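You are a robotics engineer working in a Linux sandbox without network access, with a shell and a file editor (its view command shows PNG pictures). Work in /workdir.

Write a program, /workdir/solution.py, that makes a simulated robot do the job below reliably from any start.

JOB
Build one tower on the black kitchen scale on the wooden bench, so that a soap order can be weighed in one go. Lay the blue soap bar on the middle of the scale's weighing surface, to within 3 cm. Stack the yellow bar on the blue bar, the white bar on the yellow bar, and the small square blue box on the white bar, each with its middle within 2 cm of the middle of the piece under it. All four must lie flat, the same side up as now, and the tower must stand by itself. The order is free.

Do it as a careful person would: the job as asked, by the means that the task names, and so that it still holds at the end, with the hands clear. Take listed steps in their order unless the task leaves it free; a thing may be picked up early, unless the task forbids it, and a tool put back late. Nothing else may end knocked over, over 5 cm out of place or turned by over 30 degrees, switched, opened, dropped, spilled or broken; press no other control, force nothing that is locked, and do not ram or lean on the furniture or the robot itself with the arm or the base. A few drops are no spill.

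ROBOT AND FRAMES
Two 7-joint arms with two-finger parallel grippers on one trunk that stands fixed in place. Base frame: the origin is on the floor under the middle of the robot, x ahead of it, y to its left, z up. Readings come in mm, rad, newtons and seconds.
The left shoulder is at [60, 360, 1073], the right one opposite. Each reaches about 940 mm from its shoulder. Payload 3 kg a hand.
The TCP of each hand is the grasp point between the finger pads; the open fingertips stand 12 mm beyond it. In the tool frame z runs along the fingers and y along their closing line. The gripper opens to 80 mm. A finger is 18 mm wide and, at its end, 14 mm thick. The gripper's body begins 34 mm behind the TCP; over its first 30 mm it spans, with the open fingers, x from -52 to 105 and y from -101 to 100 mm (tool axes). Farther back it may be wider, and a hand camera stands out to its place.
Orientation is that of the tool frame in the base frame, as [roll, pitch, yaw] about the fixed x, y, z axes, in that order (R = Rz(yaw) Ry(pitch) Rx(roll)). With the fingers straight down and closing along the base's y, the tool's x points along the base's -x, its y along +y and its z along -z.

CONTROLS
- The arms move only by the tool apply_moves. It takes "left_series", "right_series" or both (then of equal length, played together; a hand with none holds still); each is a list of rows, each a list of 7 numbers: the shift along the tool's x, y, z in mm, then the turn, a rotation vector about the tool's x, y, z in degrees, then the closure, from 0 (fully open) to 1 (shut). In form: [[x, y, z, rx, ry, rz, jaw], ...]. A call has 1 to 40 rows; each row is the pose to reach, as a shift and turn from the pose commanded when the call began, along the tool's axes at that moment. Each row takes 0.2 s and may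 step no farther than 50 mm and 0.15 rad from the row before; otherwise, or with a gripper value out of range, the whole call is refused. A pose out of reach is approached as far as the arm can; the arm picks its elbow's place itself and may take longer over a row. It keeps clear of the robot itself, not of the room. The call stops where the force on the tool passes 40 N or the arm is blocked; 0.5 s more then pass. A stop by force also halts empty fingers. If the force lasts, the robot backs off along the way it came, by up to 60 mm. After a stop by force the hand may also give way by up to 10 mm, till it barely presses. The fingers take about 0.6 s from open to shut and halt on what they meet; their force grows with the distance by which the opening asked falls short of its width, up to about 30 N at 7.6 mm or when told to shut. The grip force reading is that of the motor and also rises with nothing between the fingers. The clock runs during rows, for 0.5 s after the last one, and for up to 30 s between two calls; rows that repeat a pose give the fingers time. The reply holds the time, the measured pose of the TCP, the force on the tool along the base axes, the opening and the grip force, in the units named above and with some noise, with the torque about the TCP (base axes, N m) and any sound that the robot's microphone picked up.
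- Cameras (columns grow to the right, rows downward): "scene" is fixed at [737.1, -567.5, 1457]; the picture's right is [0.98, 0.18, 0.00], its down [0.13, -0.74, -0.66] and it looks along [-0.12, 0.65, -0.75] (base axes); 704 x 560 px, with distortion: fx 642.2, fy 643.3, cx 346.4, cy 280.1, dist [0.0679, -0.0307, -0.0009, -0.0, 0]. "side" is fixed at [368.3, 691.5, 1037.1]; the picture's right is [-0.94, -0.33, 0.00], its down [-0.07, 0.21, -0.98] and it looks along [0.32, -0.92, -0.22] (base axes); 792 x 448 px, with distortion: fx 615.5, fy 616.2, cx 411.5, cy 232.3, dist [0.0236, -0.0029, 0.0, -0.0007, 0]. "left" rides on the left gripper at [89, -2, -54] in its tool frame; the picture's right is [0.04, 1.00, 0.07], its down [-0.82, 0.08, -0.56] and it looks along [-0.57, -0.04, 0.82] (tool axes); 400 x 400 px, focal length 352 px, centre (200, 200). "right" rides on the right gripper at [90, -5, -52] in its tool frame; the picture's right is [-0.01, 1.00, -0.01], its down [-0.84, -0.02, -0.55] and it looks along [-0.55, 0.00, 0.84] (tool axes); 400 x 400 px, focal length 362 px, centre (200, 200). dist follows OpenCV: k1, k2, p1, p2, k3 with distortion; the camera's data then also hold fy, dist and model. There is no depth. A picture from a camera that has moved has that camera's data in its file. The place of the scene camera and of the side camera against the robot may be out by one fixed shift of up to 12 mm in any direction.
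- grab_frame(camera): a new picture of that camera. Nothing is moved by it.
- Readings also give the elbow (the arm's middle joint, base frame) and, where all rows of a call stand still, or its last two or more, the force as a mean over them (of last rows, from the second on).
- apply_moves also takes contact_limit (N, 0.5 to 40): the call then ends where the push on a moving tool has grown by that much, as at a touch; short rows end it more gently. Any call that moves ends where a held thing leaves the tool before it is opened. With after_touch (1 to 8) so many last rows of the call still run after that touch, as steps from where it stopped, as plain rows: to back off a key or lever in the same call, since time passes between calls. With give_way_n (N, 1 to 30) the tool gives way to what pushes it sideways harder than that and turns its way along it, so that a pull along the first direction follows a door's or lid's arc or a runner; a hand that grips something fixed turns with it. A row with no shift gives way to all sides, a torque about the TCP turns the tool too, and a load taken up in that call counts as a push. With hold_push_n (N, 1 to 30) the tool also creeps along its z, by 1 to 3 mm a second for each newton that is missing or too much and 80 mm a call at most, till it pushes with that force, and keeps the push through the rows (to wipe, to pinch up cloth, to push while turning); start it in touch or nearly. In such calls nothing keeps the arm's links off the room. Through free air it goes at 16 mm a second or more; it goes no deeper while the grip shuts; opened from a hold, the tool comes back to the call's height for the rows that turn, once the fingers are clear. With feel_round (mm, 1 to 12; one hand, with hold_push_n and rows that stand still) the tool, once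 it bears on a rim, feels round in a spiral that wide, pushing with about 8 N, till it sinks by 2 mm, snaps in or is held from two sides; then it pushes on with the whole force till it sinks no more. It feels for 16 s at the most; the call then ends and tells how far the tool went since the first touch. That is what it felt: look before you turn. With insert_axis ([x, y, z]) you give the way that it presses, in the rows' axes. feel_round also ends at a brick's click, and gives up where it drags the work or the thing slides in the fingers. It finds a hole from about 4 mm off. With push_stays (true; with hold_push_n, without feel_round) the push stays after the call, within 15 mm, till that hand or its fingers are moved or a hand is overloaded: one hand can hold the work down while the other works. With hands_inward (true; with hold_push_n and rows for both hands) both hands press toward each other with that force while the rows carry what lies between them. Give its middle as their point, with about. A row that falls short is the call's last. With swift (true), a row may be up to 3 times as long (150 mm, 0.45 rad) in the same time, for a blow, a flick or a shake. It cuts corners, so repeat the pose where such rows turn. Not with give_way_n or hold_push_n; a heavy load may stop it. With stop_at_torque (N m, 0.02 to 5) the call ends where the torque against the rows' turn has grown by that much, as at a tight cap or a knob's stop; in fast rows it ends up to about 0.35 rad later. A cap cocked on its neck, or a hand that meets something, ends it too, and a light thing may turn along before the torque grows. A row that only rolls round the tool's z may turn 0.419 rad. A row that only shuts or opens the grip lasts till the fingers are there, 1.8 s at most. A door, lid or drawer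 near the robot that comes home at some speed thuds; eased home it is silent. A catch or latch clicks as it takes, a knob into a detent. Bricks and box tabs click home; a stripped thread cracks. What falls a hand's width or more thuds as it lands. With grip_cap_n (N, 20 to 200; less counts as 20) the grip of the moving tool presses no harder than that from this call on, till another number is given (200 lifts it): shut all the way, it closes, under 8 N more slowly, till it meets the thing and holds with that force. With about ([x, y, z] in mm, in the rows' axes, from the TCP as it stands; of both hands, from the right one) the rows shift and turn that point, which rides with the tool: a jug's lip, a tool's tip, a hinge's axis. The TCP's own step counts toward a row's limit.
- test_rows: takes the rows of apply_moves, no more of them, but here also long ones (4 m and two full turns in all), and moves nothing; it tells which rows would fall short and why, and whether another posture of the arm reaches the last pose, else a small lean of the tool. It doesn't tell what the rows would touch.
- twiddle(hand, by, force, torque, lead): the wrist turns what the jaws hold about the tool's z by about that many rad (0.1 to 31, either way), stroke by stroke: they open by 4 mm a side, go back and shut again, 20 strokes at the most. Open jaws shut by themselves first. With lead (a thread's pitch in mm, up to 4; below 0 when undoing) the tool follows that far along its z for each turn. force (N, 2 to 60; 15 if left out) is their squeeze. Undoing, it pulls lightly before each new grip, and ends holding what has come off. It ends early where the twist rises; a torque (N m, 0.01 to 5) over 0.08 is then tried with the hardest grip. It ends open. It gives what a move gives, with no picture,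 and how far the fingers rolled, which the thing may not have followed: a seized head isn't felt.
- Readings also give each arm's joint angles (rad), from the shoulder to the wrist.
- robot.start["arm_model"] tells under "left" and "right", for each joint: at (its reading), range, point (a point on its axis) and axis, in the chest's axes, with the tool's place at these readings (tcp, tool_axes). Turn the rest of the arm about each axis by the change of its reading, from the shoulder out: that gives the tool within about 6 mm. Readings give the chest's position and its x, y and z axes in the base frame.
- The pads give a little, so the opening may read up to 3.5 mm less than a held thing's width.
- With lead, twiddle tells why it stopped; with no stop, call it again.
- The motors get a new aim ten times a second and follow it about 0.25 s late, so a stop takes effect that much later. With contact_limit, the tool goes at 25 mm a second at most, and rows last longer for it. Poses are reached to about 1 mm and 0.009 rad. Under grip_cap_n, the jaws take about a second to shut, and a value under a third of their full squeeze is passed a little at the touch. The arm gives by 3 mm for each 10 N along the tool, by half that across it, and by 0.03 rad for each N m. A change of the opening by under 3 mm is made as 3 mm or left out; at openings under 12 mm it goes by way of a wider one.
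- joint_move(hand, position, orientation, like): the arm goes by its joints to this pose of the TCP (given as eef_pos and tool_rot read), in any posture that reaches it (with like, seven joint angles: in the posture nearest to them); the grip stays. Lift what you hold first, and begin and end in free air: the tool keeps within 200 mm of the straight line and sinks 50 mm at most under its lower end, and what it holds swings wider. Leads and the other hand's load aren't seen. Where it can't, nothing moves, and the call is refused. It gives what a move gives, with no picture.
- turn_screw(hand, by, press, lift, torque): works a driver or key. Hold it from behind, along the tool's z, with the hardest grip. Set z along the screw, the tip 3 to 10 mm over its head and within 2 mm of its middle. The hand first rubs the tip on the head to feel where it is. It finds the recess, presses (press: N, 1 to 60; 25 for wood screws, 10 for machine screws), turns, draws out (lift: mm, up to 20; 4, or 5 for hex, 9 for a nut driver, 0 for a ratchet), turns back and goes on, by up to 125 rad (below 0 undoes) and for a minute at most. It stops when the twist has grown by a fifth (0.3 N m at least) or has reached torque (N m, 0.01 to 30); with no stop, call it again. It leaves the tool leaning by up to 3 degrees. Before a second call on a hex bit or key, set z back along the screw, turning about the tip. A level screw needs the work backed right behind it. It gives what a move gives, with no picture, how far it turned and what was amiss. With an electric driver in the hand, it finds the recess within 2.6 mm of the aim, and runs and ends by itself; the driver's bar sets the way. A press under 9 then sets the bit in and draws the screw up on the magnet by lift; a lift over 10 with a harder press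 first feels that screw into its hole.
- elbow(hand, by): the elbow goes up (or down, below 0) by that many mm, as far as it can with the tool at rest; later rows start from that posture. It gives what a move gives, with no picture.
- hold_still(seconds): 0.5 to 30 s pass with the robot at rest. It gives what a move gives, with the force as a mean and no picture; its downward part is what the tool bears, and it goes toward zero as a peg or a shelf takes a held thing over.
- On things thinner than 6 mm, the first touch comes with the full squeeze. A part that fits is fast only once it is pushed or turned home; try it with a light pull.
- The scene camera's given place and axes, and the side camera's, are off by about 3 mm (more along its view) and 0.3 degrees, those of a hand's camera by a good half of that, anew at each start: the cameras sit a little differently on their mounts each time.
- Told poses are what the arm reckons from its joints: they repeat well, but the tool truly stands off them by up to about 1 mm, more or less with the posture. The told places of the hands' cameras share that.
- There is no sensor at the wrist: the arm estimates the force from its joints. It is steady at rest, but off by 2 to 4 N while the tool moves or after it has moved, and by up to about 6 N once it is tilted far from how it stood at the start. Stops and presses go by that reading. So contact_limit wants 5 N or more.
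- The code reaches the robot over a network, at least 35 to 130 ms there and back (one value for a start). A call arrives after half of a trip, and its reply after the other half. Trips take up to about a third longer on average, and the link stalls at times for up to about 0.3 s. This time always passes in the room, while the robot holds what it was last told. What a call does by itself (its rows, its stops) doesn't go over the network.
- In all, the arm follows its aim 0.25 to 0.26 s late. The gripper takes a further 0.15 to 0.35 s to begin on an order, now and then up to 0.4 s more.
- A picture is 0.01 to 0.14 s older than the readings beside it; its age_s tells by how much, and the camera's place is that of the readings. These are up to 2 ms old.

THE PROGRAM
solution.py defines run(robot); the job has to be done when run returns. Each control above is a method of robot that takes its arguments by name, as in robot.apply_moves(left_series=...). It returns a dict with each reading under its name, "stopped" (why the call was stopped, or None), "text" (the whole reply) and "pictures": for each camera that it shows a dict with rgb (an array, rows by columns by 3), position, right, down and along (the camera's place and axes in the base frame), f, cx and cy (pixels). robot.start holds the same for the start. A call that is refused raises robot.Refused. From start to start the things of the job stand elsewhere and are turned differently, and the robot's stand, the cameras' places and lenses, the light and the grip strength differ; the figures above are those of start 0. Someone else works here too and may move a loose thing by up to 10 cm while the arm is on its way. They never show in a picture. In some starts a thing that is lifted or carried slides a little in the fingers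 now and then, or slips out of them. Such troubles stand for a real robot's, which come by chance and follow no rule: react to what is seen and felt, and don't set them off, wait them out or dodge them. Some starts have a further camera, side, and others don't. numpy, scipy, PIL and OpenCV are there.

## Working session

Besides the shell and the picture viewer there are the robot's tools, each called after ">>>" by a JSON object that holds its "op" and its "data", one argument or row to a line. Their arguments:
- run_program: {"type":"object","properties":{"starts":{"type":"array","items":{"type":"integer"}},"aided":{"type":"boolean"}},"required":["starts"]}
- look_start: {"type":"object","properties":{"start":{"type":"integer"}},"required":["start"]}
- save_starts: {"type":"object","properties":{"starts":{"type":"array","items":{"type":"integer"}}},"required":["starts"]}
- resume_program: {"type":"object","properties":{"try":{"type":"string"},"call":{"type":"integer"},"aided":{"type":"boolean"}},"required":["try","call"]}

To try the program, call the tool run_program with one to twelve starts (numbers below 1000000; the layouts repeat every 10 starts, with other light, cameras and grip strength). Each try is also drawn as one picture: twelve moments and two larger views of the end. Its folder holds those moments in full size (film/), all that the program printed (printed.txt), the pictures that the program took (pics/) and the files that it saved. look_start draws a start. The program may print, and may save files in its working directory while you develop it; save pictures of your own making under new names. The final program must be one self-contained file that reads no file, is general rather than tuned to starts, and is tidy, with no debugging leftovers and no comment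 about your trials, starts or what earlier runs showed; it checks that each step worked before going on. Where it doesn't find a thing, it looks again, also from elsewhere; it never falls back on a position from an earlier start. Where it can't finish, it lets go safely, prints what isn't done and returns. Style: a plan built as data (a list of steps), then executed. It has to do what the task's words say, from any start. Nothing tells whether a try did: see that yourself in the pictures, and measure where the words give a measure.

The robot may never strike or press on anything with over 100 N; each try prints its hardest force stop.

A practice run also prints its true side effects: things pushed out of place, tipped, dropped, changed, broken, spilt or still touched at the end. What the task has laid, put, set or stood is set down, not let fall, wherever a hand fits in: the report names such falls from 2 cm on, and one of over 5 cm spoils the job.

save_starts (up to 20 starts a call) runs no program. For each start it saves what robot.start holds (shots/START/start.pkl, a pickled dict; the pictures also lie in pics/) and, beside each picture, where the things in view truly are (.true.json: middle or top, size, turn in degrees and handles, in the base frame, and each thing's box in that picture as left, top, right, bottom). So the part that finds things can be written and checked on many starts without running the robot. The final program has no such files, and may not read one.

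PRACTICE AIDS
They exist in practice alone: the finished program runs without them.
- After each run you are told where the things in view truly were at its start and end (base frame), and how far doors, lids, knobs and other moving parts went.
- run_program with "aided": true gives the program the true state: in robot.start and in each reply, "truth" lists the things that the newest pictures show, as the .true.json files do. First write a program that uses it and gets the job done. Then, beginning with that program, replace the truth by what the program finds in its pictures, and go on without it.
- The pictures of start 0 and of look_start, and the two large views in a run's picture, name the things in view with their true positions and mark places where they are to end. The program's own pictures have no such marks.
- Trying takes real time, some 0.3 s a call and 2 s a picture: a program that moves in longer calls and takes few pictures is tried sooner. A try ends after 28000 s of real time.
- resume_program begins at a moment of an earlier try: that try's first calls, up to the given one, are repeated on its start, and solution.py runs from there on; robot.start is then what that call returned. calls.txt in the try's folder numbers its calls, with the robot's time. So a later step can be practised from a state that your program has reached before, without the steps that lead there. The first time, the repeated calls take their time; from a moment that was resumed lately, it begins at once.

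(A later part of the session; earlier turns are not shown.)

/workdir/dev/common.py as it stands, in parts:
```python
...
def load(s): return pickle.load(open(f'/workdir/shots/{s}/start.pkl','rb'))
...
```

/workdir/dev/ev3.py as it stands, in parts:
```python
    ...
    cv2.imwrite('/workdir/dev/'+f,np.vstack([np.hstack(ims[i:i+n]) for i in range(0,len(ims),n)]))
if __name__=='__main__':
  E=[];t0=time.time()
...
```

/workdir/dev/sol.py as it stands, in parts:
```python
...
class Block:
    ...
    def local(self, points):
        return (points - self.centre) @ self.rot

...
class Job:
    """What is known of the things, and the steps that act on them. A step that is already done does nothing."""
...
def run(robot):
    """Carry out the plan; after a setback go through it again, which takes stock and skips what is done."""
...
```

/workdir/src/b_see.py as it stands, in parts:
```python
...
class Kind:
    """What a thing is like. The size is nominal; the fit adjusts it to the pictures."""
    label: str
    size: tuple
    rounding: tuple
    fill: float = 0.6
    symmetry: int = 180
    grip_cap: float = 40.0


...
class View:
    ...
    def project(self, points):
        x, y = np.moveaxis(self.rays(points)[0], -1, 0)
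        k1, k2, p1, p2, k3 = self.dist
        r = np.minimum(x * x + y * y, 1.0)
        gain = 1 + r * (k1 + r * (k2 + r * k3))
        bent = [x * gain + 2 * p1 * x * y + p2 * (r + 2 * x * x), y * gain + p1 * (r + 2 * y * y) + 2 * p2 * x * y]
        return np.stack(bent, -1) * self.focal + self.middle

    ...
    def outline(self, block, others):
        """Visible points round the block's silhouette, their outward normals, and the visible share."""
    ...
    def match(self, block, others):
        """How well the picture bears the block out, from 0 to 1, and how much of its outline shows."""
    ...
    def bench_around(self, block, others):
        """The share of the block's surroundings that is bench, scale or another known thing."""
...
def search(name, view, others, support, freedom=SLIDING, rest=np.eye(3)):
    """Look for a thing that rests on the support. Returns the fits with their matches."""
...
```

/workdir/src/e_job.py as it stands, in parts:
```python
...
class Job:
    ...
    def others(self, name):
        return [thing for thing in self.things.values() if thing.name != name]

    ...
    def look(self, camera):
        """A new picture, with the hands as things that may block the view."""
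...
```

View /workdir/runs/007_start100/film.png

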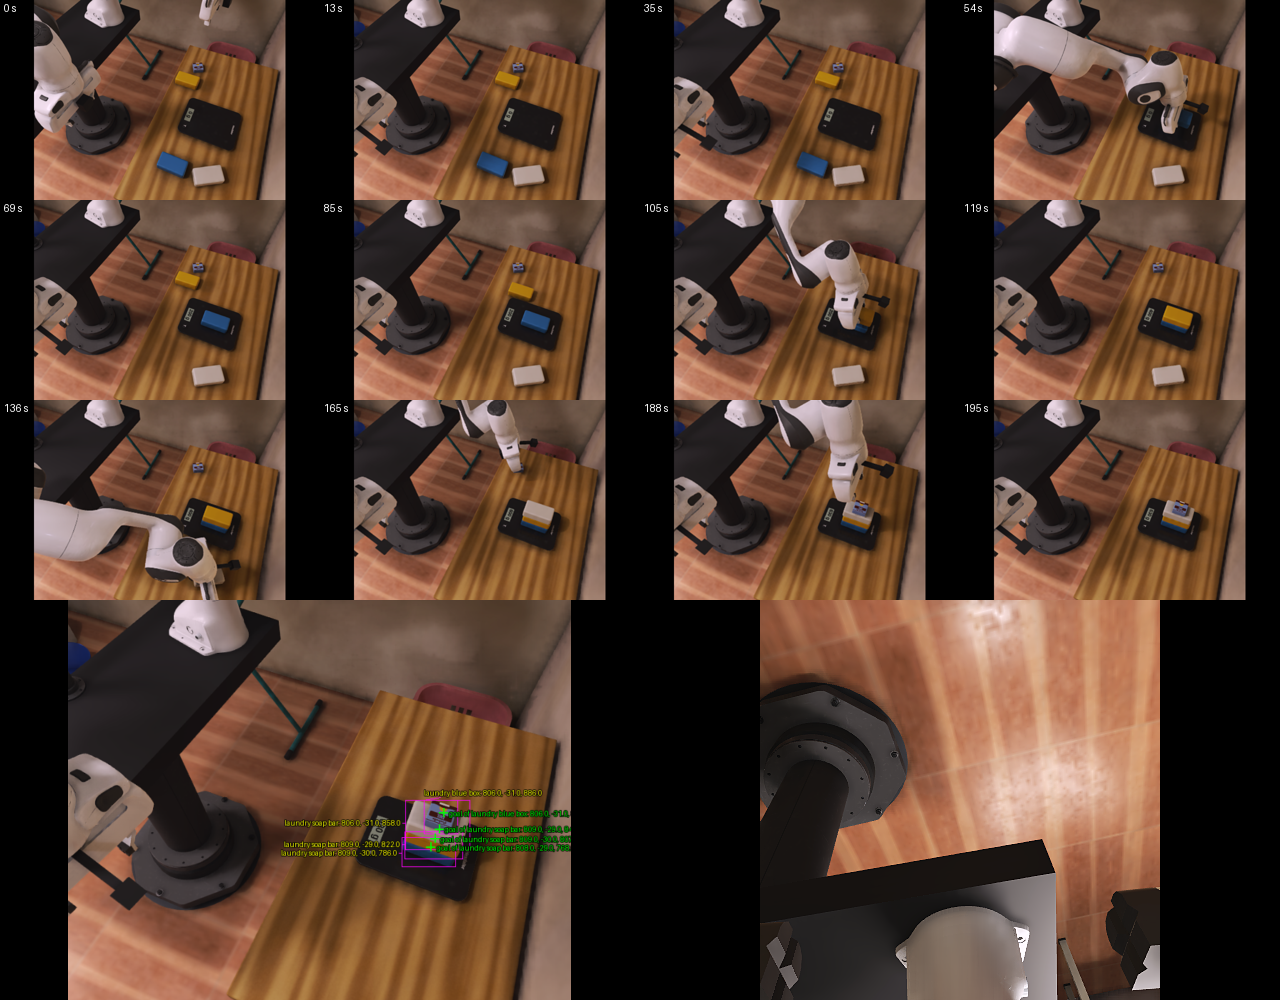

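```bash
cd /workdir/dev && cat > trace.py <<'E'
import sys,pickle,glob,numpy as np
from scipy.spatial.transform import Rotation
np.set_printoptions(precision=1,suppress=True,linewidth=200)
p=sorted(glob.glob(f'/workdir/runs/*_start{sys.argv[1]}/log.pkl'))[-1]; L=pickle.load(open(p,'rb'))
a,b=(int(sys.argv[2]),int(sys.argv[3])) if len(sys.argv)>2 else (1,len(L))
for i,(n,k,r) in enumerate(L):
    if not a<=i<b: continue
    if isinstance(r,str): print(i,n,'REFUSED',r[:150]); continue
    if n=='grab_frame': print(i,'look',k['camera']); continue
    h=k.get('hand') or ('left' if 'left_series' in k else 'right')
    R=Rotation.from_euler('xyz',r[h+'_tool_rot']).as_matrix()
    print(i,n[:5],h[0],f"t{r['time']:.0f}",np.array(r[h+'_eef_pos']),f"h{np.degrees(np.arctan2(R[1,0],R[0,0])):.0f} l{np.degrees(np.arcsin(R[2,0])):.0f} g{r[h+'_finger_gap']:.0f} Fz{r[h+'_ft_force'][2]:.0f}",'G' if 'contact_limit' in k else '',np.array(r[h+'_joint angles']) if n=='joint_move' or len(sys.argv)>4 else '',(r['stopped'] or '')[:60])
E
python3 trace.py 100 1 62
```

```text
1 apply l t2 [ 448.9  391.  1021.6] h-180 l-0 g80 Fz0   
2 joint l t7 [ 449.3  391.3 1021.8] h7 l0 g80 Fz2  [-0.1 -0.4 -0.   2.6 -0.   0.9 -3.1] 
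3 apply r t8 [ 448.8 -392.  1022.2] h-180 l0 g80 Fz-1   
4 joint r t13 [ 449.1 -391.9 1021.9] h-7 l0 g80 Fz-0  [-0.1 -0.4 -0.   2.6 -0.   0.9 -3.1] 
5 look scene
6 joint r t18 [ 448.8 -391.5 1021.7] h-7 l0 g80 Fz0  [ 0.6 -0.5 -0.7  2.6 -0.4  1.  -2.8] 
7 apply r t21 [ 721.1  -22.  1003. ] h-0 l20 g80 Fz-1   
8 look right
9 apply r t23 [751.6 -21.4 921.1] h0 l20 g80 Fz-1   
10 look right
11 apply r t24 [809.2 -29.4 805.6] h-0 l20 g80 Fz0   
12 apply r t29 [809.7 -28.2 783. ] h-0 l20 g80 Fz-1 G  stopped in row 19 (right hand): the force on the tool change
13 apply r t30 [808.8 -28.8 783.2] h-0 l20 g80 Fz0 G  stopped in row 3 (right hand): the force on the tool changed
14 apply r t31 [784.9 -28.6 847.6] h0 l20 g80 Fz-0   
15 apply r t35 [ 449.3 -391.3 1020.3] h0 l0 g80 Fz-2   
16 joint r t36 [ 449.3 -391.6 1022.3] h-7 l0 g80 Fz-0  [-0.1 -0.4  0.   2.6  0.   0.9 -3.1] 
17 joint r t38 [ 449.2 -391.6 1022.2] h-7 l0 g80 Fz-1  [-0.3 -0.4  0.2  2.6  0.1  0.9 -3.2] 
18 apply r t39 [ 449.3 -391.4 1022.3] h-7 l0 g80 Fz-1   
19 apply r t42 [ 670.5 -253.3  930.7] h4 l19 g80 Fz-1   
20 look right
21 apply r t43 [ 711.1 -247.5  830. ] h4 l20 g80 Fz0   
22 look right
23 apply r t44 [ 713.7 -247.7  819.7] h4 l20 g80 Fz-0   
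24 apply r t47 [ 730.  -246.2  772.4] h4 l20 g80 Fz-1 G  
25 apply r t49 [ 730.4 -246.2  772.7] h3 l20 g55 Fz1   
26 apply r t50 [ 730.3 -246.6  828.8] h3 l20 g55 Fz-3   
27 apply r t53 [808.9 -27.7 828.7] h4 l20 g55 Fz-3   
28 look scene
29 apply r t54 [810.7 -29.  828.4] h4 l20 g55 Fz-3   
30 apply r t57 [810.6 -28.2 797.7] h4 l20 g55 Fz-3 G  
31 apply r t60 [810.5 -28.5 790.6] h4 l20 g55 Fz-1 G  stopped in row 9 (right hand): the force on the tool changed
32 apply r t61 [810.6 -28.1 790.6] h4 l20 g55 Fz-0 G  stopped in row 4 (right hand): the force on the tool changed
33 apply r t62 [809.6 -28.7 790.6] h4 l20 g80 Fz-0   
34 apply r t65 [772.6 -31.1 893.8] h4 l20 g80 Fz-1   
35 look right
36 apply r t68 [ 449.  -391.2 1022.7] h4 l-0 g80 Fz0   
37 joint r t69 [ 449.1 -391.6 1021.4] h-7 l0 g80 Fz-1  [-0.1 -0.4  0.   2.6  0.   0.9 -3.1] 
38 look scene
39 joint l t72 [ 450.   390.7 1022.2] h7 l0 g80 Fz1  [ 0.6 -0.5 -0.7  2.6 -0.4  1.  -2.8] 
40 apply l t73 [ 450.   390.6 1022.2] h7 l0 g71 Fz1   
41 apply l t77 [566.1 116.9 933.1] h4 l20 g71 Fz-1   
42 look left
43 apply l t78 [606.9 119.7 829.2] h3 l20 g71 Fz-0   
44 look left
45 apply l t80 [594.5 118.6 865.2] h4 l20 g71 Fz1   
46 apply l t83 [ 448.7  391.1 1020.6] h3 l0 g71 Fz2   
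47 joint l t85 [ 449.5  391.  1021.6] h7 l0 g71 Fz-0  [-0.1 -0.4 -0.   2.6 -0.   0.9 -3.1] 
48 look scene
49 joint l t87 [ 449.8  391.  1022. ] h7 l0 g71 Fz1  [ 0.6 -0.5 -0.7  2.6 -0.4  1.  -2.8] 
50 apply l t89 [ 449.9  390.9 1021.9] h7 l0 g80 Fz1   
51 apply l t93 [633.2  85.  940.2] h3 l25 g80 Fz0   
52 look left
53 apply l t95 [679.   86.3 839.5] h3 l25 g80 Fz1   
54 look left
55 apply l t96 [683.2  87.1 831.8] h3 l25 g80 Fz0   
56 apply l t99 [704.7  88.4 785.3] h4 l25 g80 Fz0 G  
57 apply l t101 [704.6  88.4 785.4] h3 l25 g55 Fz2   
58 apply l t103 [704.7  88.  860. ] h3 l25 g55 Fz-2   
59 apply l t105 [809.6 -28.7 860. ] h4 l25 g55 Fz-1   
60 look scene
61 apply l t106 [808.3 -29.5 860.6] h4 l25 g55 Fz-1   
```

>>> {"op": "run_program", "data": {
  "starts": [101,102,103,104,105,106,107,108,109,110,111,112]
}}

```text
start 101: the program ran to its end; ended at 176 s after 106 calls; force stops 0; side effects: none; picture: runs/008_start101/film.png
truly, at the start (base frame, mm): laundry soap bar middle [636.0, -212.0, 776.0], turned 178.0 degrees; kitchen scale pan top [785.0, -50.0, 776.0], turned -92.0 degrees; laundry soap bar middle [678.0, 147.0, 776.0], turned 178.0 degrees; laundry soap bar middle [794.0, -240.0, 776.0], turned -152.0 degrees; laundry blue box middle [583.0, 231.0, 768.0], turned 125.0 degrees; kitchen scale tare button middle [679.0, -101.0, 777.0], slid to -0.0 (shut 0.0, open 2.0); kitchen scale middle [767.0, -49.0, 767.0], turned -92.0 degrees
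truly, at the end (base frame, mm): laundry soap bar middle [786.0, -50.0, 794.0], turned 178.0 degrees; kitchen scale pan top [785.0, -50.0, 776.0], turned -92.0 degrees; laundry soap bar middle [784.0, -50.0, 830.0], turned 178.0 degrees; laundry soap bar middle [786.0, -53.0, 866.0], turned 178.0 degrees; laundry blue box middle [785.0, -52.0, 894.0], turned 87.0 degrees; kitchen scale tare button middle [679.0, -101.0, 777.0], slid to -0.0 (shut 0.0, open 2.0)
truly, parts that move: kitchen scale tare button slides from 0 (shut) to 2 (open) mm: -0 at the start, -0 to -0 on the way, -0 at the end
The blue bar lies 1 mm from its place on the kitchen scale.
The yellow bar lies 3 mm from its place on the blue bar.
The white bar lies 1 mm from its place on the yellow bar.
The blue box lies 2 mm from its place on the white bar.
cpu 5 calls 107

start 102: the program ran to its end; ended at 118 s after 87 calls; force stops 0; side effects: none; picture: runs/008_start102/film.png
truly, at the start (base frame, mm): laundry soap bar middle [603.0, -227.0, 761.0], turned -178.0 degrees; kitchen scale pan top [774.0, -71.0, 761.0], turned -88.0 degrees; laundry soap bar middle [711.0, 121.0, 761.0], turned -178.0 degrees; laundry soap bar middle [871.0, -220.0, 761.0], turned -148.0 degrees; laundry blue box middle [606.0, 194.0, 753.0], turned -154.0 degrees; kitchen scale tare button middle [671.0, -128.0, 762.0], slid to -0.0 (shut 0.0, open 2.0); kitchen scale middle [756.0, -71.0, 752.0], turned -88.0 degrees
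truly, at the end (base frame, mm): laundry soap bar middle [774.0, -71.0, 779.0], turned -178.0 degrees; kitchen scale pan top [774.0, -71.0, 761.0], turned -88.0 degrees; laundry soap bar middle [776.0, -71.0, 815.0], turned -178.0 degrees; laundry soap bar middle [871.0, -220.0, 761.0], turned -148.0 degrees; laundry blue box middle [606.0, 194.0, 753.0], turned -154.0 degrees; kitchen scale tare button middle [671.0, -128.0, 762.0], slid to -0.0 (shut 0.0, open 2.0)
truly, parts that move: kitchen scale tare button slides from 0 (shut) to 2 (open) mm: -0 at the start, -0 to -0 on the way, -0 at the end
Setback: no way was found to move the white bar.
Setback: no way was found to move the white bar.
Setback: no way was found to move the white bar.
Setback: no way was found to move the white bar.
Setback: no way was found to move the white bar.
Setback: no way was found to move the white bar.
Setback: no way was found to move the white bar.
Setback: no way was found to move the white bar.
Setback: no way was found to move the white bar.
Setback: no way was found to move the white bar.
Setback: no way was found to move the white bar.
Setback: no way was found to move the white bar.
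Setback: no way was found to move the white bar.
Setback: no way was found to move the white bar.
The blue bar lies 1 mm from its place on the kitchen scale.
The yellow bar lies 2 mm from its place on the blue bar.
Not done: the white bar is not in its place on the yellow bar.
Not done: the blue box is not in its place on the white bar.
cpu 11 calls 88

start 103: the program ran to its end; ended at 219 s after 125 calls; force stops 0; side effects: none; picture: runs/008_start103/film.png
truly, at the start (base frame, mm): laundry soap bar middle [654.0, -164.0, 769.0], turned -176.0 degrees; kitchen scale pan top [810.0, 8.0, 769.0], turned -86.0 degrees; laundry soap bar middle [660.0, 177.0, 769.0], turned -176.0 degrees; laundry soap bar middle [864.0, -151.0, 769.0], turned -146.0 degrees; laundry blue box middle [582.0, 329.0, 761.0], turned 123.0 degrees; kitchen scale tare button middle [711.0, -55.0, 770.0], slid to -0.0 (shut 0.0, open 2.0); kitchen scale middle [792.0, 6.0, 760.0], turned -86.0 degrees
truly, at the end (base frame, mm): laundry soap bar middle [813.0, 8.0, 787.0], turned -176.0 degrees; kitchen scale pan top [810.0, 8.0, 769.0], turned -86.0 degrees; laundry soap bar middle [811.0, 10.0, 823.0], turned -176.0 degrees; laundry soap bar middle [814.0, 10.0, 859.0], turned -176.0 degrees; laundry blue box middle [814.0, 12.0, 887.0], turned 94.0 degrees
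truly, parts that move: kitchen scale tare button slides from 0 (shut) to 2 (open) mm: -0 at the start, -0 to -0 on the way, -0 at the end
Setback: the piece slipped out of the fingers.
The blue bar lies 3 mm from its place on the kitchen scale.
The yellow bar lies 1 mm from its place on the blue bar.
The white bar lies 4 mm from its place on the yellow bar.
The blue box lies 0 mm from its place on the white bar.
cpu 6 calls 126

start 104: the program ran to its end; ended at 270 s after 170 calls; force stops 1, the hardest at 40 N; side effects: none; picture: runs/008_start104/film.png
truly, at the start (base frame, mm): laundry soap bar middle [709.0, -332.0, 770.0], turned 176.0 degrees; kitchen scale pan top [795.0, -139.0, 770.0], turned -94.0 degrees; laundry soap bar middle [659.0, 40.0, 770.0], turned 176.0 degrees; laundry soap bar middle [850.0, -297.0, 770.0], turned -154.0 degrees; laundry blue box middle [606.0, 123.0, 762.0], turned 174.0 degrees; kitchen scale tare button middle [687.0, -187.0, 771.0], slid to -0.0 (shut 0.0, open 2.0); kitchen scale middle [777.0, -138.0, 761.0], turned -94.0 degrees
truly, at the end (base frame, mm): laundry soap bar middle [796.0, -139.0, 788.0], turned 177.0 degrees; kitchen scale pan top [795.0, -139.0, 770.0], turned -94.0 degrees; laundry soap bar middle [796.0, -140.0, 824.0], turned 176.0 degrees; laundry soap bar middle [796.0, -142.0, 860.0], turned 176.0 degrees; laundry blue box middle [795.0, -143.0, 888.0], turned 176.0 degrees; kitchen scale tare button middle [687.0, -187.0, 771.0], slid to -0.0 (shut 0.0, open 2.0)
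truly, parts that move: kitchen scale tare button slides from 0 (shut) to 2 (open) mm: -0 at the start, -0 to -0 on the way, -0 at the end
Setback: the piece slipped out of the fingers.
Setback: the piece slipped out of the fingers.
Setback: the piece slipped out of the fingers.
Setback: the piece slipped out of the fingers.
The blue bar lies 1 mm from its place on the kitchen scale.
The yellow bar lies 1 mm from its place on the blue bar.
The white bar lies 1 mm from its place on the yellow bar.
The blue box lies 2 mm from its place on the white bar.
cpu 8 calls 171

start 105: the program ran to its end; ended at 216 s after 124 calls; force stops 0; side effects: none; picture: runs/008_start105/film.png
truly, at the start (base frame, mm): laundry soap bar middle [684.0, -254.0, 768.0], turned -179.0 degrees; kitchen scale pan top [800.0, -45.0, 768.0], turned -89.0 degrees; laundry soap bar middle [685.0, 148.0, 768.0], turned -179.0 degrees; laundry soap bar middle [848.0, -238.0, 768.0], turned -149.0 degrees; laundry blue box middle [668.0, 236.0, 760.0], turned 78.0 degrees; kitchen scale tare button middle [697.0, -101.0, 769.0], slid to -0.0 (shut 0.0, open 2.0); kitchen scale middle [782.0, -45.0, 759.0], turned -89.0 degrees
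truly, at the end (base frame, mm): laundry soap bar middle [801.0, -46.0, 786.0], turned -179.0 degrees; kitchen scale pan top [800.0, -45.0, 768.0], turned -89.0 degrees; laundry soap bar middle [799.0, -46.0, 822.0], turned -178.0 degrees; laundry soap bar middle [799.0, -47.0, 858.0], turned -179.0 degrees; laundry blue box middle [798.0, -48.0, 886.0], turned 91.0 degrees
truly, parts that move: kitchen scale tare button slides from 0 (shut) to 2 (open) mm: -0 at the start, -0 to -0 on the way, -0 at the end; laundry light switch turns from -8 (shut) to 8 (open) degrees: 8 at the start, 8 to 8 on the way, 8 at the end
Setback: the piece slipped out of the fingers.
The blue bar lies 1 mm from its place on the kitchen scale.
The yellow bar lies 0 mm from its place on the blue bar.
The white bar lies 2 mm from its place on the yellow bar.
The blue box lies 0 mm from its place on the white bar.
cpu 6 calls 125

start 106: the program ran to its end; ended at 247 s after 147 calls; force stops 0; side effects: none; picture: runs/008_start106/film.png
truly, at the start (base frame, mm): laundry soap bar middle [631.0, -278.0, 762.0], turned 177.0 degrees; kitchen scale pan top [761.0, -86.0, 762.0], turned -93.0 degrees; laundry soap bar middle [598.0, 84.0, 762.0], turned 177.0 degrees; laundry soap bar middle [811.0, -276.0, 762.0], turned -153.0 degrees; laundry blue box middle [581.0, 193.0, 754.0], turned -45.0 degrees; kitchen scale tare button middle [654.0, -135.0, 763.0], slid to -0.0 (shut 0.0, open 2.0); kitchen scale middle [743.0, -85.0, 753.0], turned -93.0 degrees
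truly, at the end (base frame, mm): laundry soap bar middle [763.0, -89.0, 780.0], turned 177.0 degrees; kitchen scale pan top [761.0, -86.0, 762.0], turned -93.0 degrees; laundry soap bar middle [759.0, -90.0, 816.0], turned 177.0 degrees; laundry soap bar middle [760.0, -91.0, 852.0], turned 177.0 degrees; laundry blue box middle [758.0, -93.0, 880.0], turned -93.0 degrees; kitchen scale tare button middle [654.0, -135.0, 763.0], slid to -0.0 (shut 0.0, open 2.0)
truly, parts that move: kitchen scale tare button slides from 0 (shut) to 2 (open) mm: -0 at the start, -0 to -0 on the way, -0 at the end; laundry light switch turns from -8 (shut) to 8 (open) degrees: 8 at the start, 8 to 8 on the way, 8 at the end
Setback: the yellow bar is not where it was expected.
The blue bar lies 3 mm from its place on the kitchen scale.
The yellow bar lies 2 mm from its place on the blue bar.
The white bar lies 1 mm from its place on the yellow bar.
The blue box lies 2 mm from its place on the white bar.
cpu 7 calls 148

start 107: the program ran to its end; ended at 307 s after 176 calls; force stops 0; side effects: none; picture: runs/008_start107/film.png
truly, at the start (base frame, mm): laundry soap bar middle [569.0, -178.0, 773.0], turned -179.0 degrees; kitchen scale pan top [760.0, -26.0, 773.0], turned -89.0 degrees; laundry soap bar middle [619.0, 151.0, 773.0], turned -179.0 degrees; laundry soap bar middle [824.0, -218.0, 773.0], turned -149.0 degrees; laundry blue box middle [647.0, 233.0, 765.0], turned 93.0 degrees; kitchen scale tare button middle [658.0, -83.0, 774.0], slid to -0.0 (shut 0.0, open 2.0); kitchen scale middle [742.0, -26.0, 764.0], turned -89.0 degrees
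truly, at the end (base frame, mm): laundry soap bar middle [763.0, -24.0, 791.0], turned -179.0 degrees; kitchen scale pan top [761.0, -26.0, 773.0], turned -89.0 degrees; laundry soap bar middle [762.0, -26.0, 827.0], turned -178.0 degrees; laundry soap bar middle [763.0, -25.0, 863.0], turned -178.0 degrees; laundry blue box middle [763.0, -26.0, 891.0], turned 92.0 degrees; kitchen scale tare button middle [658.0, -84.0, 774.0], slid to -0.0 (shut 0.0, open 2.0)
truly, parts that move: kitchen scale tare button slides from 0 (shut) to 2 (open) mm: -0 at the start, -0 to -0 on the way, -0 at the end
Setback: the piece slipped out of the fingers.
Setback: the piece slipped out of the fingers.
Setback: the piece slipped out of the fingers.
Setback: the piece slipped out of the fingers.
The blue bar lies 0 mm from its place on the kitchen scale.
The yellow bar lies 1 mm from its place on the blue bar.
The white bar lies 1 mm from its place on the yellow bar.
The blue box lies 0 mm from its place on the white bar.
cpu 9 calls 177

start 108: the program ran to its end; ended at 187 s after 106 calls; force stops 0; side effects: none; picture: runs/008_start108/film.png
truly, at the start (base frame, mm): laundry soap bar middle [768.0, -198.0, 759.0], turned -177.0 degrees; kitchen scale pan top [791.0, 20.0, 759.0], turned -87.0 degrees; laundry soap bar middle [644.0, 193.0, 759.0], turned -177.0 degrees; laundry soap bar middle [886.0, -151.0, 759.0], turned -147.0 degrees; laundry blue box middle [574.0, 290.0, 751.0], turned -91.0 degrees; kitchen scale tare button middle [690.0, -40.0, 760.0], slid to -0.0 (shut 0.0, open 2.0); kitchen scale middle [773.0, 20.0, 750.0], turned -87.0 degrees
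truly, at the end (base frame, mm): laundry soap bar middle [793.0, 19.0, 777.0], turned -177.0 degrees; kitchen scale pan top [791.0, 20.0, 759.0], turned -87.0 degrees; laundry soap bar middle [791.0, 18.0, 813.0], turned -177.0 degrees; laundry soap bar middle [793.0, 15.0, 849.0], turned -177.0 degrees; laundry blue box middle [791.0, 15.0, 877.0], turned -86.0 degrees
truly, parts that move: kitchen scale tare button slides from 0 (shut) to 2 (open) mm: -0 at the start, -0 to -0 on the way, -0 at the end; laundry light switch turns from -8 (shut) to 8 (open) degrees: 8 at the start, 8 to 8 on the way, 8 at the end
The blue bar lies 1 mm from its place on the kitchen scale.
The yellow bar lies 2 mm from its place on the blue bar.
The white bar lies 1 mm from its place on the yellow bar.
The blue box lies 2 mm from its place on the white bar.
cpu 5 calls 107

start 109: the program ran to its end; ended at 178 s after 106 calls; force stops 0; side effects: none; picture: runs/008_start109/film.png
truly, at the start (base frame, mm): laundry soap bar middle [572.0, -152.0, 773.0], turned -179.0 degrees; kitchen scale pan top [761.0, -22.0, 773.0], turned -89.0 degrees; laundry soap bar middle [640.0, 156.0, 773.0], turned -179.0 degrees; laundry soap bar middle [828.0, -178.0, 773.0], turned -149.0 degrees; laundry blue box middle [561.0, 278.0, 765.0], turned 144.0 degrees; kitchen scale tare button middle [658.0, -79.0, 774.0], slid to -0.0 (shut 0.0, open 2.0); kitchen scale middle [743.0, -22.0, 764.0], turned -89.0 degrees
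truly, at the end (base frame, mm): laundry soap bar middle [761.0, -21.0, 791.0], turned -179.0 degrees; kitchen scale pan top [761.0, -22.0, 773.0], turned -89.0 degrees; laundry soap bar middle [756.0, -20.0, 827.0], turned -179.0 degrees; laundry soap bar middle [759.0, -23.0, 863.0], turned -179.0 degrees; laundry blue box middle [755.0, -22.0, 891.0], turned 91.0 degrees; kitchen scale tare button middle [658.0, -79.0, 774.0], slid to -0.0 (shut 0.0, open 2.0)
truly, parts that move: kitchen scale tare button slides from 0 (shut) to 2 (open) mm: -0 at the start, -0 to -0 on the way, -0 at the end
The blue bar lies 2 mm from its place on the kitchen scale.
The yellow bar lies 3 mm from its place on the blue bar.
The white bar lies 0 mm from its place on the yellow bar.
The blue box lies 3 mm from its place on the white bar.
cpu 5 calls 107

start 110: the program ran to its end; ended at 181 s after 106 calls; force stops 0; side effects: none; picture: runs/008_start110/film.png
truly, at the start (base frame, mm): laundry soap bar middle [729.0, -247.0, 768.0], turned -176.0 degrees; kitchen scale pan top [808.0, -29.0, 768.0], turned -86.0 degrees; laundry soap bar middle [629.0, 121.0, 768.0], turned -176.0 degrees; laundry soap bar middle [853.0, -227.0, 768.0], turned -146.0 degrees; laundry blue box middle [641.0, 218.0, 760.0], turned -149.0 degrees; kitchen scale tare button middle [708.0, -91.0, 769.0], slid to -0.0 (shut 0.0, open 2.0); kitchen scale middle [790.0, -30.0, 759.0], turned -86.0 degrees
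truly, at the end (base frame, mm): laundry soap bar middle [809.0, -28.0, 786.0], turned -176.0 degrees; kitchen scale pan top [808.0, -29.0, 768.0], turned -86.0 degrees; laundry soap bar middle [806.0, -26.0, 822.0], turned -177.0 degrees; laundry soap bar middle [807.0, -30.0, 858.0], turned -177.0 degrees; laundry blue box middle [804.0, -29.0, 886.0], turned -177.0 degrees
truly, parts that move: kitchen scale tare button slides from 0 (shut) to 2 (open) mm: -0 at the start, -0 to -0 on the way, -0 at the end; laundry light switch turns from -8 (shut) to 8 (open) degrees: 8 at the start, 8 to 8 on the way, 8 at the end
The blue bar lies 1 mm from its place on the kitchen scale.
The yellow bar lies 3 mm from its place on the blue bar.
The white bar lies 1 mm from its place on the yellow bar.
The blue box lies 4 mm from its place on the white bar.
cpu 5 calls 107

start 111: the program ran to its end; ended at 178 s after 106 calls; force stops 0; side effects: none; picture: runs/008_start111/film.png
truly, at the start (base frame, mm): laundry soap bar middle [636.0, -212.0, 776.0], turned 178.0 degrees; kitchen scale pan top [785.0, -50.0, 776.0], turned -92.0 degrees; laundry soap bar middle [678.0, 147.0, 776.0], turned 178.0 degrees; laundry soap bar middle [794.0, -240.0, 776.0], turned -152.0 degrees; laundry blue box middle [583.0, 231.0, 768.0], turned 125.0 degrees; kitchen scale tare button middle [679.0, -101.0, 777.0], slid to -0.0 (shut 0.0, open 2.0); kitchen scale middle [767.0, -49.0, 767.0], turned -92.0 degrees
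truly, at the end (base frame, mm): laundry soap bar middle [787.0, -48.0, 794.0], turned 178.0 degrees; kitchen scale pan top [785.0, -50.0, 776.0], turned -92.0 degrees; laundry soap bar middle [785.0, -48.0, 830.0], turned 178.0 degrees; laundry soap bar middle [783.0, -49.0, 866.0], turned 178.0 degrees; laundry blue box middle [782.0, -47.0, 894.0], turned 87.0 degrees; kitchen scale tare button middle [679.0, -101.0, 777.0], slid to -0.0 (shut 0.0, open 2.0)
truly, parts that move: kitchen scale tare button slides from 0 (shut) to 2 (open) mm: -0 at the start, -0 to -0 on the way, -0 at the end
The blue bar lies 2 mm from its place on the kitchen scale.
The yellow bar lies 3 mm from its place on the blue bar.
The white bar lies 3 mm from its place on the yellow bar.
The blue box lies 2 mm from its place on the white bar.
cpu 5 calls 107

start 112: the program ran to its end; ended at 228 s after 135 calls; force stops 0; side effects: none; picture: runs/008_start112/film.png
truly, at the start (base frame, mm): laundry soap bar middle [603.0, -227.0, 761.0], turned -178.0 degrees; kitchen scale pan top [774.0, -71.0, 761.0], turned -88.0 degrees; laundry soap bar middle [712.0, 121.0, 761.0], turned -178.0 degrees; laundry soap bar middle [871.0, -220.0, 761.0], turned -148.0 degrees; laundry blue box middle [606.0, 194.0, 753.0], turned -154.0 degrees; kitchen scale tare button middle [671.0, -129.0, 762.0], slid to -0.0 (shut 0.0, open 2.0); kitchen scale middle [756.0, -71.0, 752.0], turned -88.0 degrees
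truly, at the end (base frame, mm): laundry soap bar middle [774.0, -69.0, 779.0], turned -178.0 degrees; kitchen scale pan top [774.0, -71.0, 761.0], turned -88.0 degrees; laundry soap bar middle [773.0, -70.0, 815.0], turned -178.0 degrees; laundry soap bar middle [773.0, -68.0, 851.0], turned -178.0 degrees; laundry blue box middle [772.0, -69.0, 879.0], turned -178.0 degrees; kitchen scale tare button middle [671.0, -129.0, 762.0], slid to -0.0 (shut 0.0, open 2.0)
truly, parts that move: kitchen scale tare button slides from 0 (shut) to 2 (open) mm: -0 at the start, -0 to -0 on the way, -0 at the end
Setback: the piece slipped out of the fingers.
Setback: the piece slipped out of the fingers.
The blue bar lies 1 mm from its place on the kitchen scale.
The yellow bar lies 1 mm from its place on the blue bar.
The white bar lies 1 mm from its place on the yellow bar.
The blue box lies 0 mm from its place on the white bar.
cpu 6 calls 136
```

```bash
cd /workdir/dev && cat > replay.py <<'E'
import sys,pickle,glob,numpy as np
from ev3 import *
import sol
class End(Exception): pass
class Replay:
    class Refused(Exception): pass
    def __init__(s,start,upto=None):
        p=sorted(glob.glob(f'/workdir/runs/*_start{start}/log.pkl'))[-1]; s.L=pickle.load(open(p,'rb')); s.start=s.L[0][2]; s.i=0; s.upto=upto or len(s.L)-1
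    def __getattr__(s,n):
        def f(**k):
            if s.i>=s.upto: raise End()
            s.i+=1; m,kk,r=s.L[s.i]
            if m!=n: raise End(f'diverged at {s.i}: {m} vs {n}')
            if isinstance(r,str): raise s.Refused(r)
            return r
        return f
def replay(start,upto=None):
    r=Replay(start,upto); J=[]; init=sol.Job.__init__
    def grab(self,robot): init(self,robot); J.append(self)
    sol.Job.__init__=grab
    try: sol.run(r)
    except End as e: print('end',r.i,e)
    sol.Job.__init__=init
    return J[0],r
if __name__=='__main__':
    j,r=replay(int(sys.argv[1]),int(sys.argv[2]) if len(sys.argv)>2 else None)
    for n,t in j.things.items(): print(n,t.centre,t.size,round(t.yaw,1))
    print('bench',j.bench.centre,j.bench.size,j.bench.yaw,'far',j.bench.local(j.things['scale'].centre)[0]-j.bench.size[0]/2,'shift',j.scene_shift)
E
python3 replay.py 102 62 | tail -8; for s in 104 107 112 103 105; do echo == $s; python3 trace.py $s | grep -n -B1 -A1 -E "left the|passed|blocked|40 N|g[0-9] " | grep -E "stopped" | cut -c1-170; done
```

```text
Setback: no way was found to move the white bar.
end 62 
scale [756.88 -71.13 752.65] [219.78 168.66  18.  ] 1.9
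blue [773.72 -70.98 779.65] [100.75  55.58  36.  ] 2.1
yellow [773.39 -73.27 815.65] [101.08  55.55  36.  ] 2.4
white [910.18 373.53 761.65] [100.  55.  36.] 91.3
box [608.   192.66 753.65] [45. 45. 20.] 27.6
bench [725.35 -71.13 733.65] [499.67 900.    20.  ] 0.0 far -218.29711766388846 shift [-4.49 12.97  1.66]
== 104
12:12 apply r t28 [ 796.1 -139.6  784.6] h0 l20 g80 Fz0 G  stopped in row 21 (right hand): the force on the tool passed
13-13 apply r t30 [ 796.1 -139.4  784.4] h0 l20 g80 Fz-1 G  stopped in row 4 (right hand): the force on the tool changed
27:27 apply r t51 [ 756.2 -225.5  830.7] h-4 l20 g0 Fz-1   stopped in row 7 (right hand): the held thing left the tool;
41:41 apply r t71 [ 738.5 -269.7  843.5] h-6 l15 g37 Fz0   stopped in row 4 (right hand): the held thing left the tool;
79:79 apply r t131 [709.5 -29.8 848.2] h-4 l20 g0 Fz-1   stopped in row 5 (right hand): the held thing left the tool;
93:93 apply r t152 [691.   -4.  847.7] h-4 l15 g15 Fz-0   stopped in row 5 (right hand): the held thing left the tool;
97:97 apply r t160 [690.9  -3.1 802. ] h-5 l15 g0 Fz-2 G  stopped in row 23 (right hand): the force on the tool change
98:98 apply r t161 [690.9  -3.6 802.1] h-5 l15 g0 Fz-2 G  stopped in row 3 (right hand): the force on the tool changed
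== 107
52:52 apply l t92 [692.6  61.8 851. ] h2 l20 g0 Fz1   stopped in row 7 (left hand): the held thing left the tool; 
88:88 apply r t148 [ 825.6 -215.6  843.1] h31 l20 g0 Fz-1   stopped in row 5 (right hand): the held thing left the tool;
102:102 apply r t174 [ 825.1 -216.5  853.2] h31 l15 g26 Fz-1   stopped in row 6 (right hand): the held thing left the tool;
106:106 apply r t183 [ 826.1 -216.6  805. ] h31 l15 g0 Fz1 G  stopped in row 30 (right hand): the force on the tool change
107:107 apply r t184 [ 826.5 -216.7  805. ] h31 l15 g0 Fz0 G  stopped in row 3 (right hand): the force on the tool changed
121:121 apply r t211 [ 826.9 -214.7  857.8] h30 l10 g44 Fz-1   stopped in row 6 (right hand): the held thing left the tool;
125:125 apply r t221 [ 826.4 -215.   804.4] h31 l10 g0 Fz-0 G  stopped in row 31 (right hand): the force on the tool change
126:126 apply r t222 [ 826.9 -215.5  804.4] h31 l10 g0 Fz-2 G  stopped in row 3 (right hand): the force on the tool changed
== 112
26:26 apply r t50 [ 603.9 -227.3  821.9] h2 l20 g40 Fz-0   stopped in row 4 (right hand): the held thing left the tool;
85:85 apply r t144 [ 871.3 -220.6  849.7] h32 l20 g0 Fz2   stopped in row 7 (right hand): the held thing left the tool;
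== 103
70:70 apply r t122 [ 863.5 -149.   855.1] h34 l20 g28 Fz1   stopped in row 7 (right hand): the held thing left the tool;
74:74 apply r t132 [ 863.5 -148.   801.2] h34 l20 g0 Fz0 G  stopped in row 31 (right hand): the force on the tool change
75:75 apply r t133 [ 863.9 -148.3  801.2] h34 l20 g0 Fz2 G  stopped in row 3 (right hand): the force on the tool changed
== 105
91:91 apply l t158 [666.7 234.9 897.5] h-12 l20 g23 Fz0   stopped in row 9 (left hand): the held thing left the tool; 
96:96 apply l t171 [667.3 235.5 784.9] h-12 l20 g0 Fz1 G  stopped in row 6 (left hand): the force on the tool changed 
97:97 apply l t172 [666.1 235.9 785. ] h-12 l20 g0 Fz-0 G  stopped in row 3 (left hand): the force on the tool changed 
```

View /workdir/runs/008_start104/film.png

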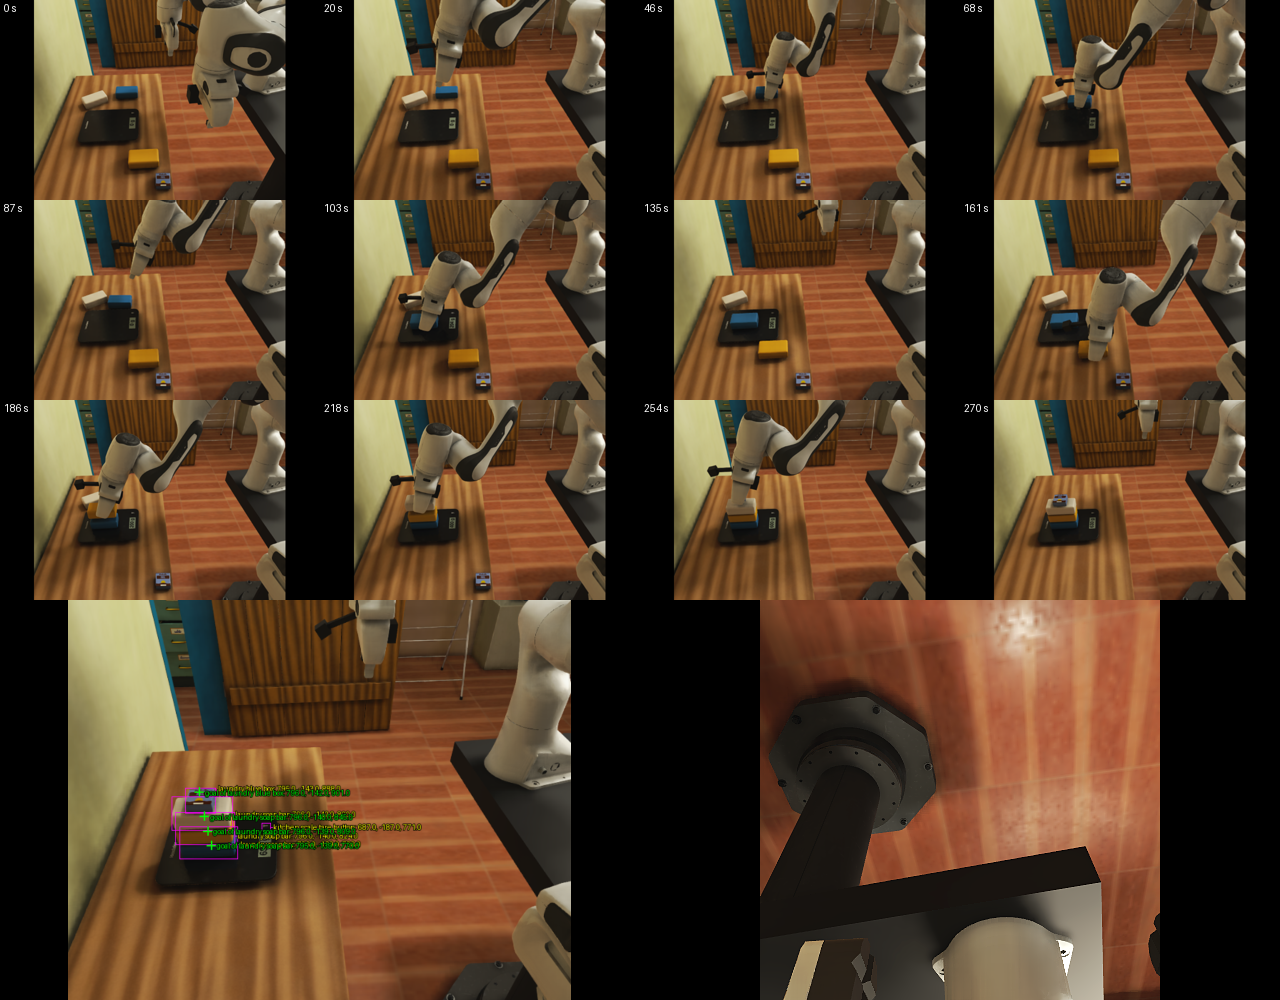

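```bash
cd /workdir/dev && cat > t5.py <<'E'
from replay import *
j,r=replay(102,5)
pic=r.L[5][2]['pictures']['scene']; r.i=4; v=j.look('scene')
F=sorted(search('white',v,j.others('white'),j.bench),key=lambda f:-f[1]); print([(f[0].centre,round(f[1],2),round(v.bench_around(f[0],j.others('white')),2),round(v.outline(f[0],j.others('white'))[2],2),v.match(f[0],j.others('white'))) for f in F])
im=pic['rgb'][...,::-1].copy()
for b,q in F:
    for p in v.project(v.outline(b,())[0]): cv2.circle(im,tuple(np.round(p).astype(int)),1,(0,255,0),-1)
cv2.imwrite('z.png',np.hstack([im,cv2.cvtColor((v.maps['white']*255).astype(np.uint8),cv2.COLOR_GRAY2BGR)]))
L=Replay(104).L; print(L[12][2]['text'][:330]); print(L[12][2]['text'][-300:])
E
python3 t5.py; python3 trace.py 106 38 100 | grep -v -E "joint|look" | cut -c1-110
```

```text
end 5 
[(array([911.98, 360.32, 759.99]), 0.7, 0.49, np.float64(1.0), (0.7, np.float64(1.0))), (array([ 637.44, -325.07,  759.99]), 0.08, 0.95, np.float64(0.54), (0.11791645288467406, np.float64(0.5416666666666666))), (array([690.86, -62.28, 759.99]), 0.08, 0.88, np.float64(0.52), (0.12334505646001725, np.float64(0.525))), (array([ 874.63, -230.75,  759.99]), 0.03, 1.0, np.float64(1.0), (0.02548370510339737, np.float64(1.0)))]
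time: 28.3
left_eef_pos: [449.0, 391.5, 1021.9]
left_tool_rot: [3.14, -0.002, 0.122]
left_ft_force: [0.2, 0.3, 0.8]
left_torque: [-0.02, -0.1, -0.11]
left_finger_gap: 80.0
left_gripper_force: 0.0
left_joint angles: [-0.07, -0.421, -0.012, 2.641, -0.003, 0.922, -3.098]
left_elbow: [7.0, 357.0, 1395.0]
right_eef_pos: [796.1, -139.
t position: [0.1, 0.1, 1073.1]
chest axes: [[1.0, 0.0, 0.0001], [0.0, 1.0, 0.0], [-0.0001, 0.0, 1.0]]
stops so far: 1, the hardest at 40 N
stopped in row 21 (right hand): the force on the tool passed its limit at 40 N (the readings are from after the stop); the commanded pose is now the measured one
39 apply r t77 [710.8 -99.2 916.3] h0 l20 g80 Fz0   
41 apply r t79 [760.8 -86.5 800.9] h0 l20 g80 Fz-0   
42 apply r t83 [760.4 -87.3 776.5] h0 l20 g80 Fz0 G  stopped in row 20 (right hand): the force on the tool cha
43 apply r t85 [760.4 -87.2 776.5] h0 l20 g80 Fz1 G  stopped in row 4 (right hand): the force on the tool chan
44 apply r t86 [735.3 -87.6 843.3] h0 l20 g80 Fz-0   
45 apply r t89 [ 449.5 -389.5 1022.5] h0 l0 g80 Fz1   
48 apply r t94 [ 449.6 -391.6 1022.1] h-7 l0 g80 Fz0   
49 apply r t96 [ 575.7 -271.1  924.8] h-4 l20 g80 Fz-1   
51 apply r t97 [ 610.  -278.4  823.2] h-3 l20 g80 Fz1   
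53 apply r t98 [ 613.2 -277.9  813.1] h-3 l20 g80 Fz2   
54 apply r t102 [ 630.5 -279.3  766.3] h-3 l20 g80 Fz1 G  
55 apply r t104 [ 630.5 -279.3  766.3] h-3 l20 g55 Fz0   
56 apply r t105 [ 630.7 -279.7  821.6] h-3 l20 g55 Fz-4   
57 apply r t108 [761.7 -87.1 821.5] h-3 l20 g55 Fz-3   
59 apply r t109 [761.3 -87.4 821.9] h-3 l20 g55 Fz-2   
60 apply r t112 [760.5 -87.4 790.6] h-3 l20 g55 Fz-2 G  
61 apply r t114 [761.8 -87.3 784.2] h-3 l20 g55 Fz-1 G  stopped in row 8 (right hand): the force on the tool c
62 apply r t116 [761.8 -87.2 784.1] h-3 l20 g55 Fz1 G  stopped in row 5 (right hand): the force on the tool ch
63 apply r t117 [761.2 -87.8 784.3] h-3 l20 g80 Fz-0   
64 apply r t120 [723.6 -85.  887. ] h-3 l20 g80 Fz-1   
66 apply r t123 [ 447.9 -390.9 1023.2] h-3 l0 g80 Fz-1   
70 apply l t128 [ 449.2  391.3 1021.9] h7 l0 g80 Fz1   
71 apply l t131 [545.1  89.2 925.5] h-3 l20 g80 Fz2   
73 apply l t133 [578.1  83.5 822.3] h-3 l20 g80 Fz1   
75 apply l t134 [564.5  84.4 857.9] h-3 l20 g80 Fz1   
76 apply l t136 [ 449.5  390.9 1021.7] h-3 l0 g80 Fz0   
80 apply l t142 [ 449.6  390.9 1022.3] h7 l0 g80 Fz2   
81 apply l t145 [621.4 109.  919.9] h-1 l25 g80 Fz2   
83 apply l t146 [667.4 103.8 820.5] h-2 l25 g80 Fz2   
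85 apply l t147 [670.2 104.2 811.6] h-1 l25 g80 Fz2   
86 apply l t150 [691.9 104.7 766.5] h-2 l25 g80 Fz3 G  
87 apply l t152 [691.8 104.8 766.5] h-2 l25 g55 Fz3   
88 apply l t154 [691.9 105.2 840.2] h-2 l25 g55 Fz-0   
89 apply l t157 [758.5 -89.9 840.1] h-3 l25 g55 Fz0   
91 apply l t158 [760.3 -90.2 840.8] h-3 l25 g55 Fz-1   
92 apply l t159 [759.6 -89.  827. ] h-3 l25 g55 Fz0 G  
93 apply l t162 [759.2 -89.2 820.4] h-3 l25 g55 Fz3 G  stopped in row 8 (left hand): the force on the tool cha
94 apply l t163 [759.7 -89.5 820.4] h-3 l25 g55 Fz2 G  stopped in row 5 (left hand): the force on the tool cha
95 apply l t165 [759.7 -89.6 820.5] h-3 l25 g80 Fz2   
96 apply l t168 [712.7 -85.8 920. ] h-3 l25 g80 Fz2   
98 apply l t172 [ 449.6  389.9 1021.8] h-3 l0 g80 Fz1   
```

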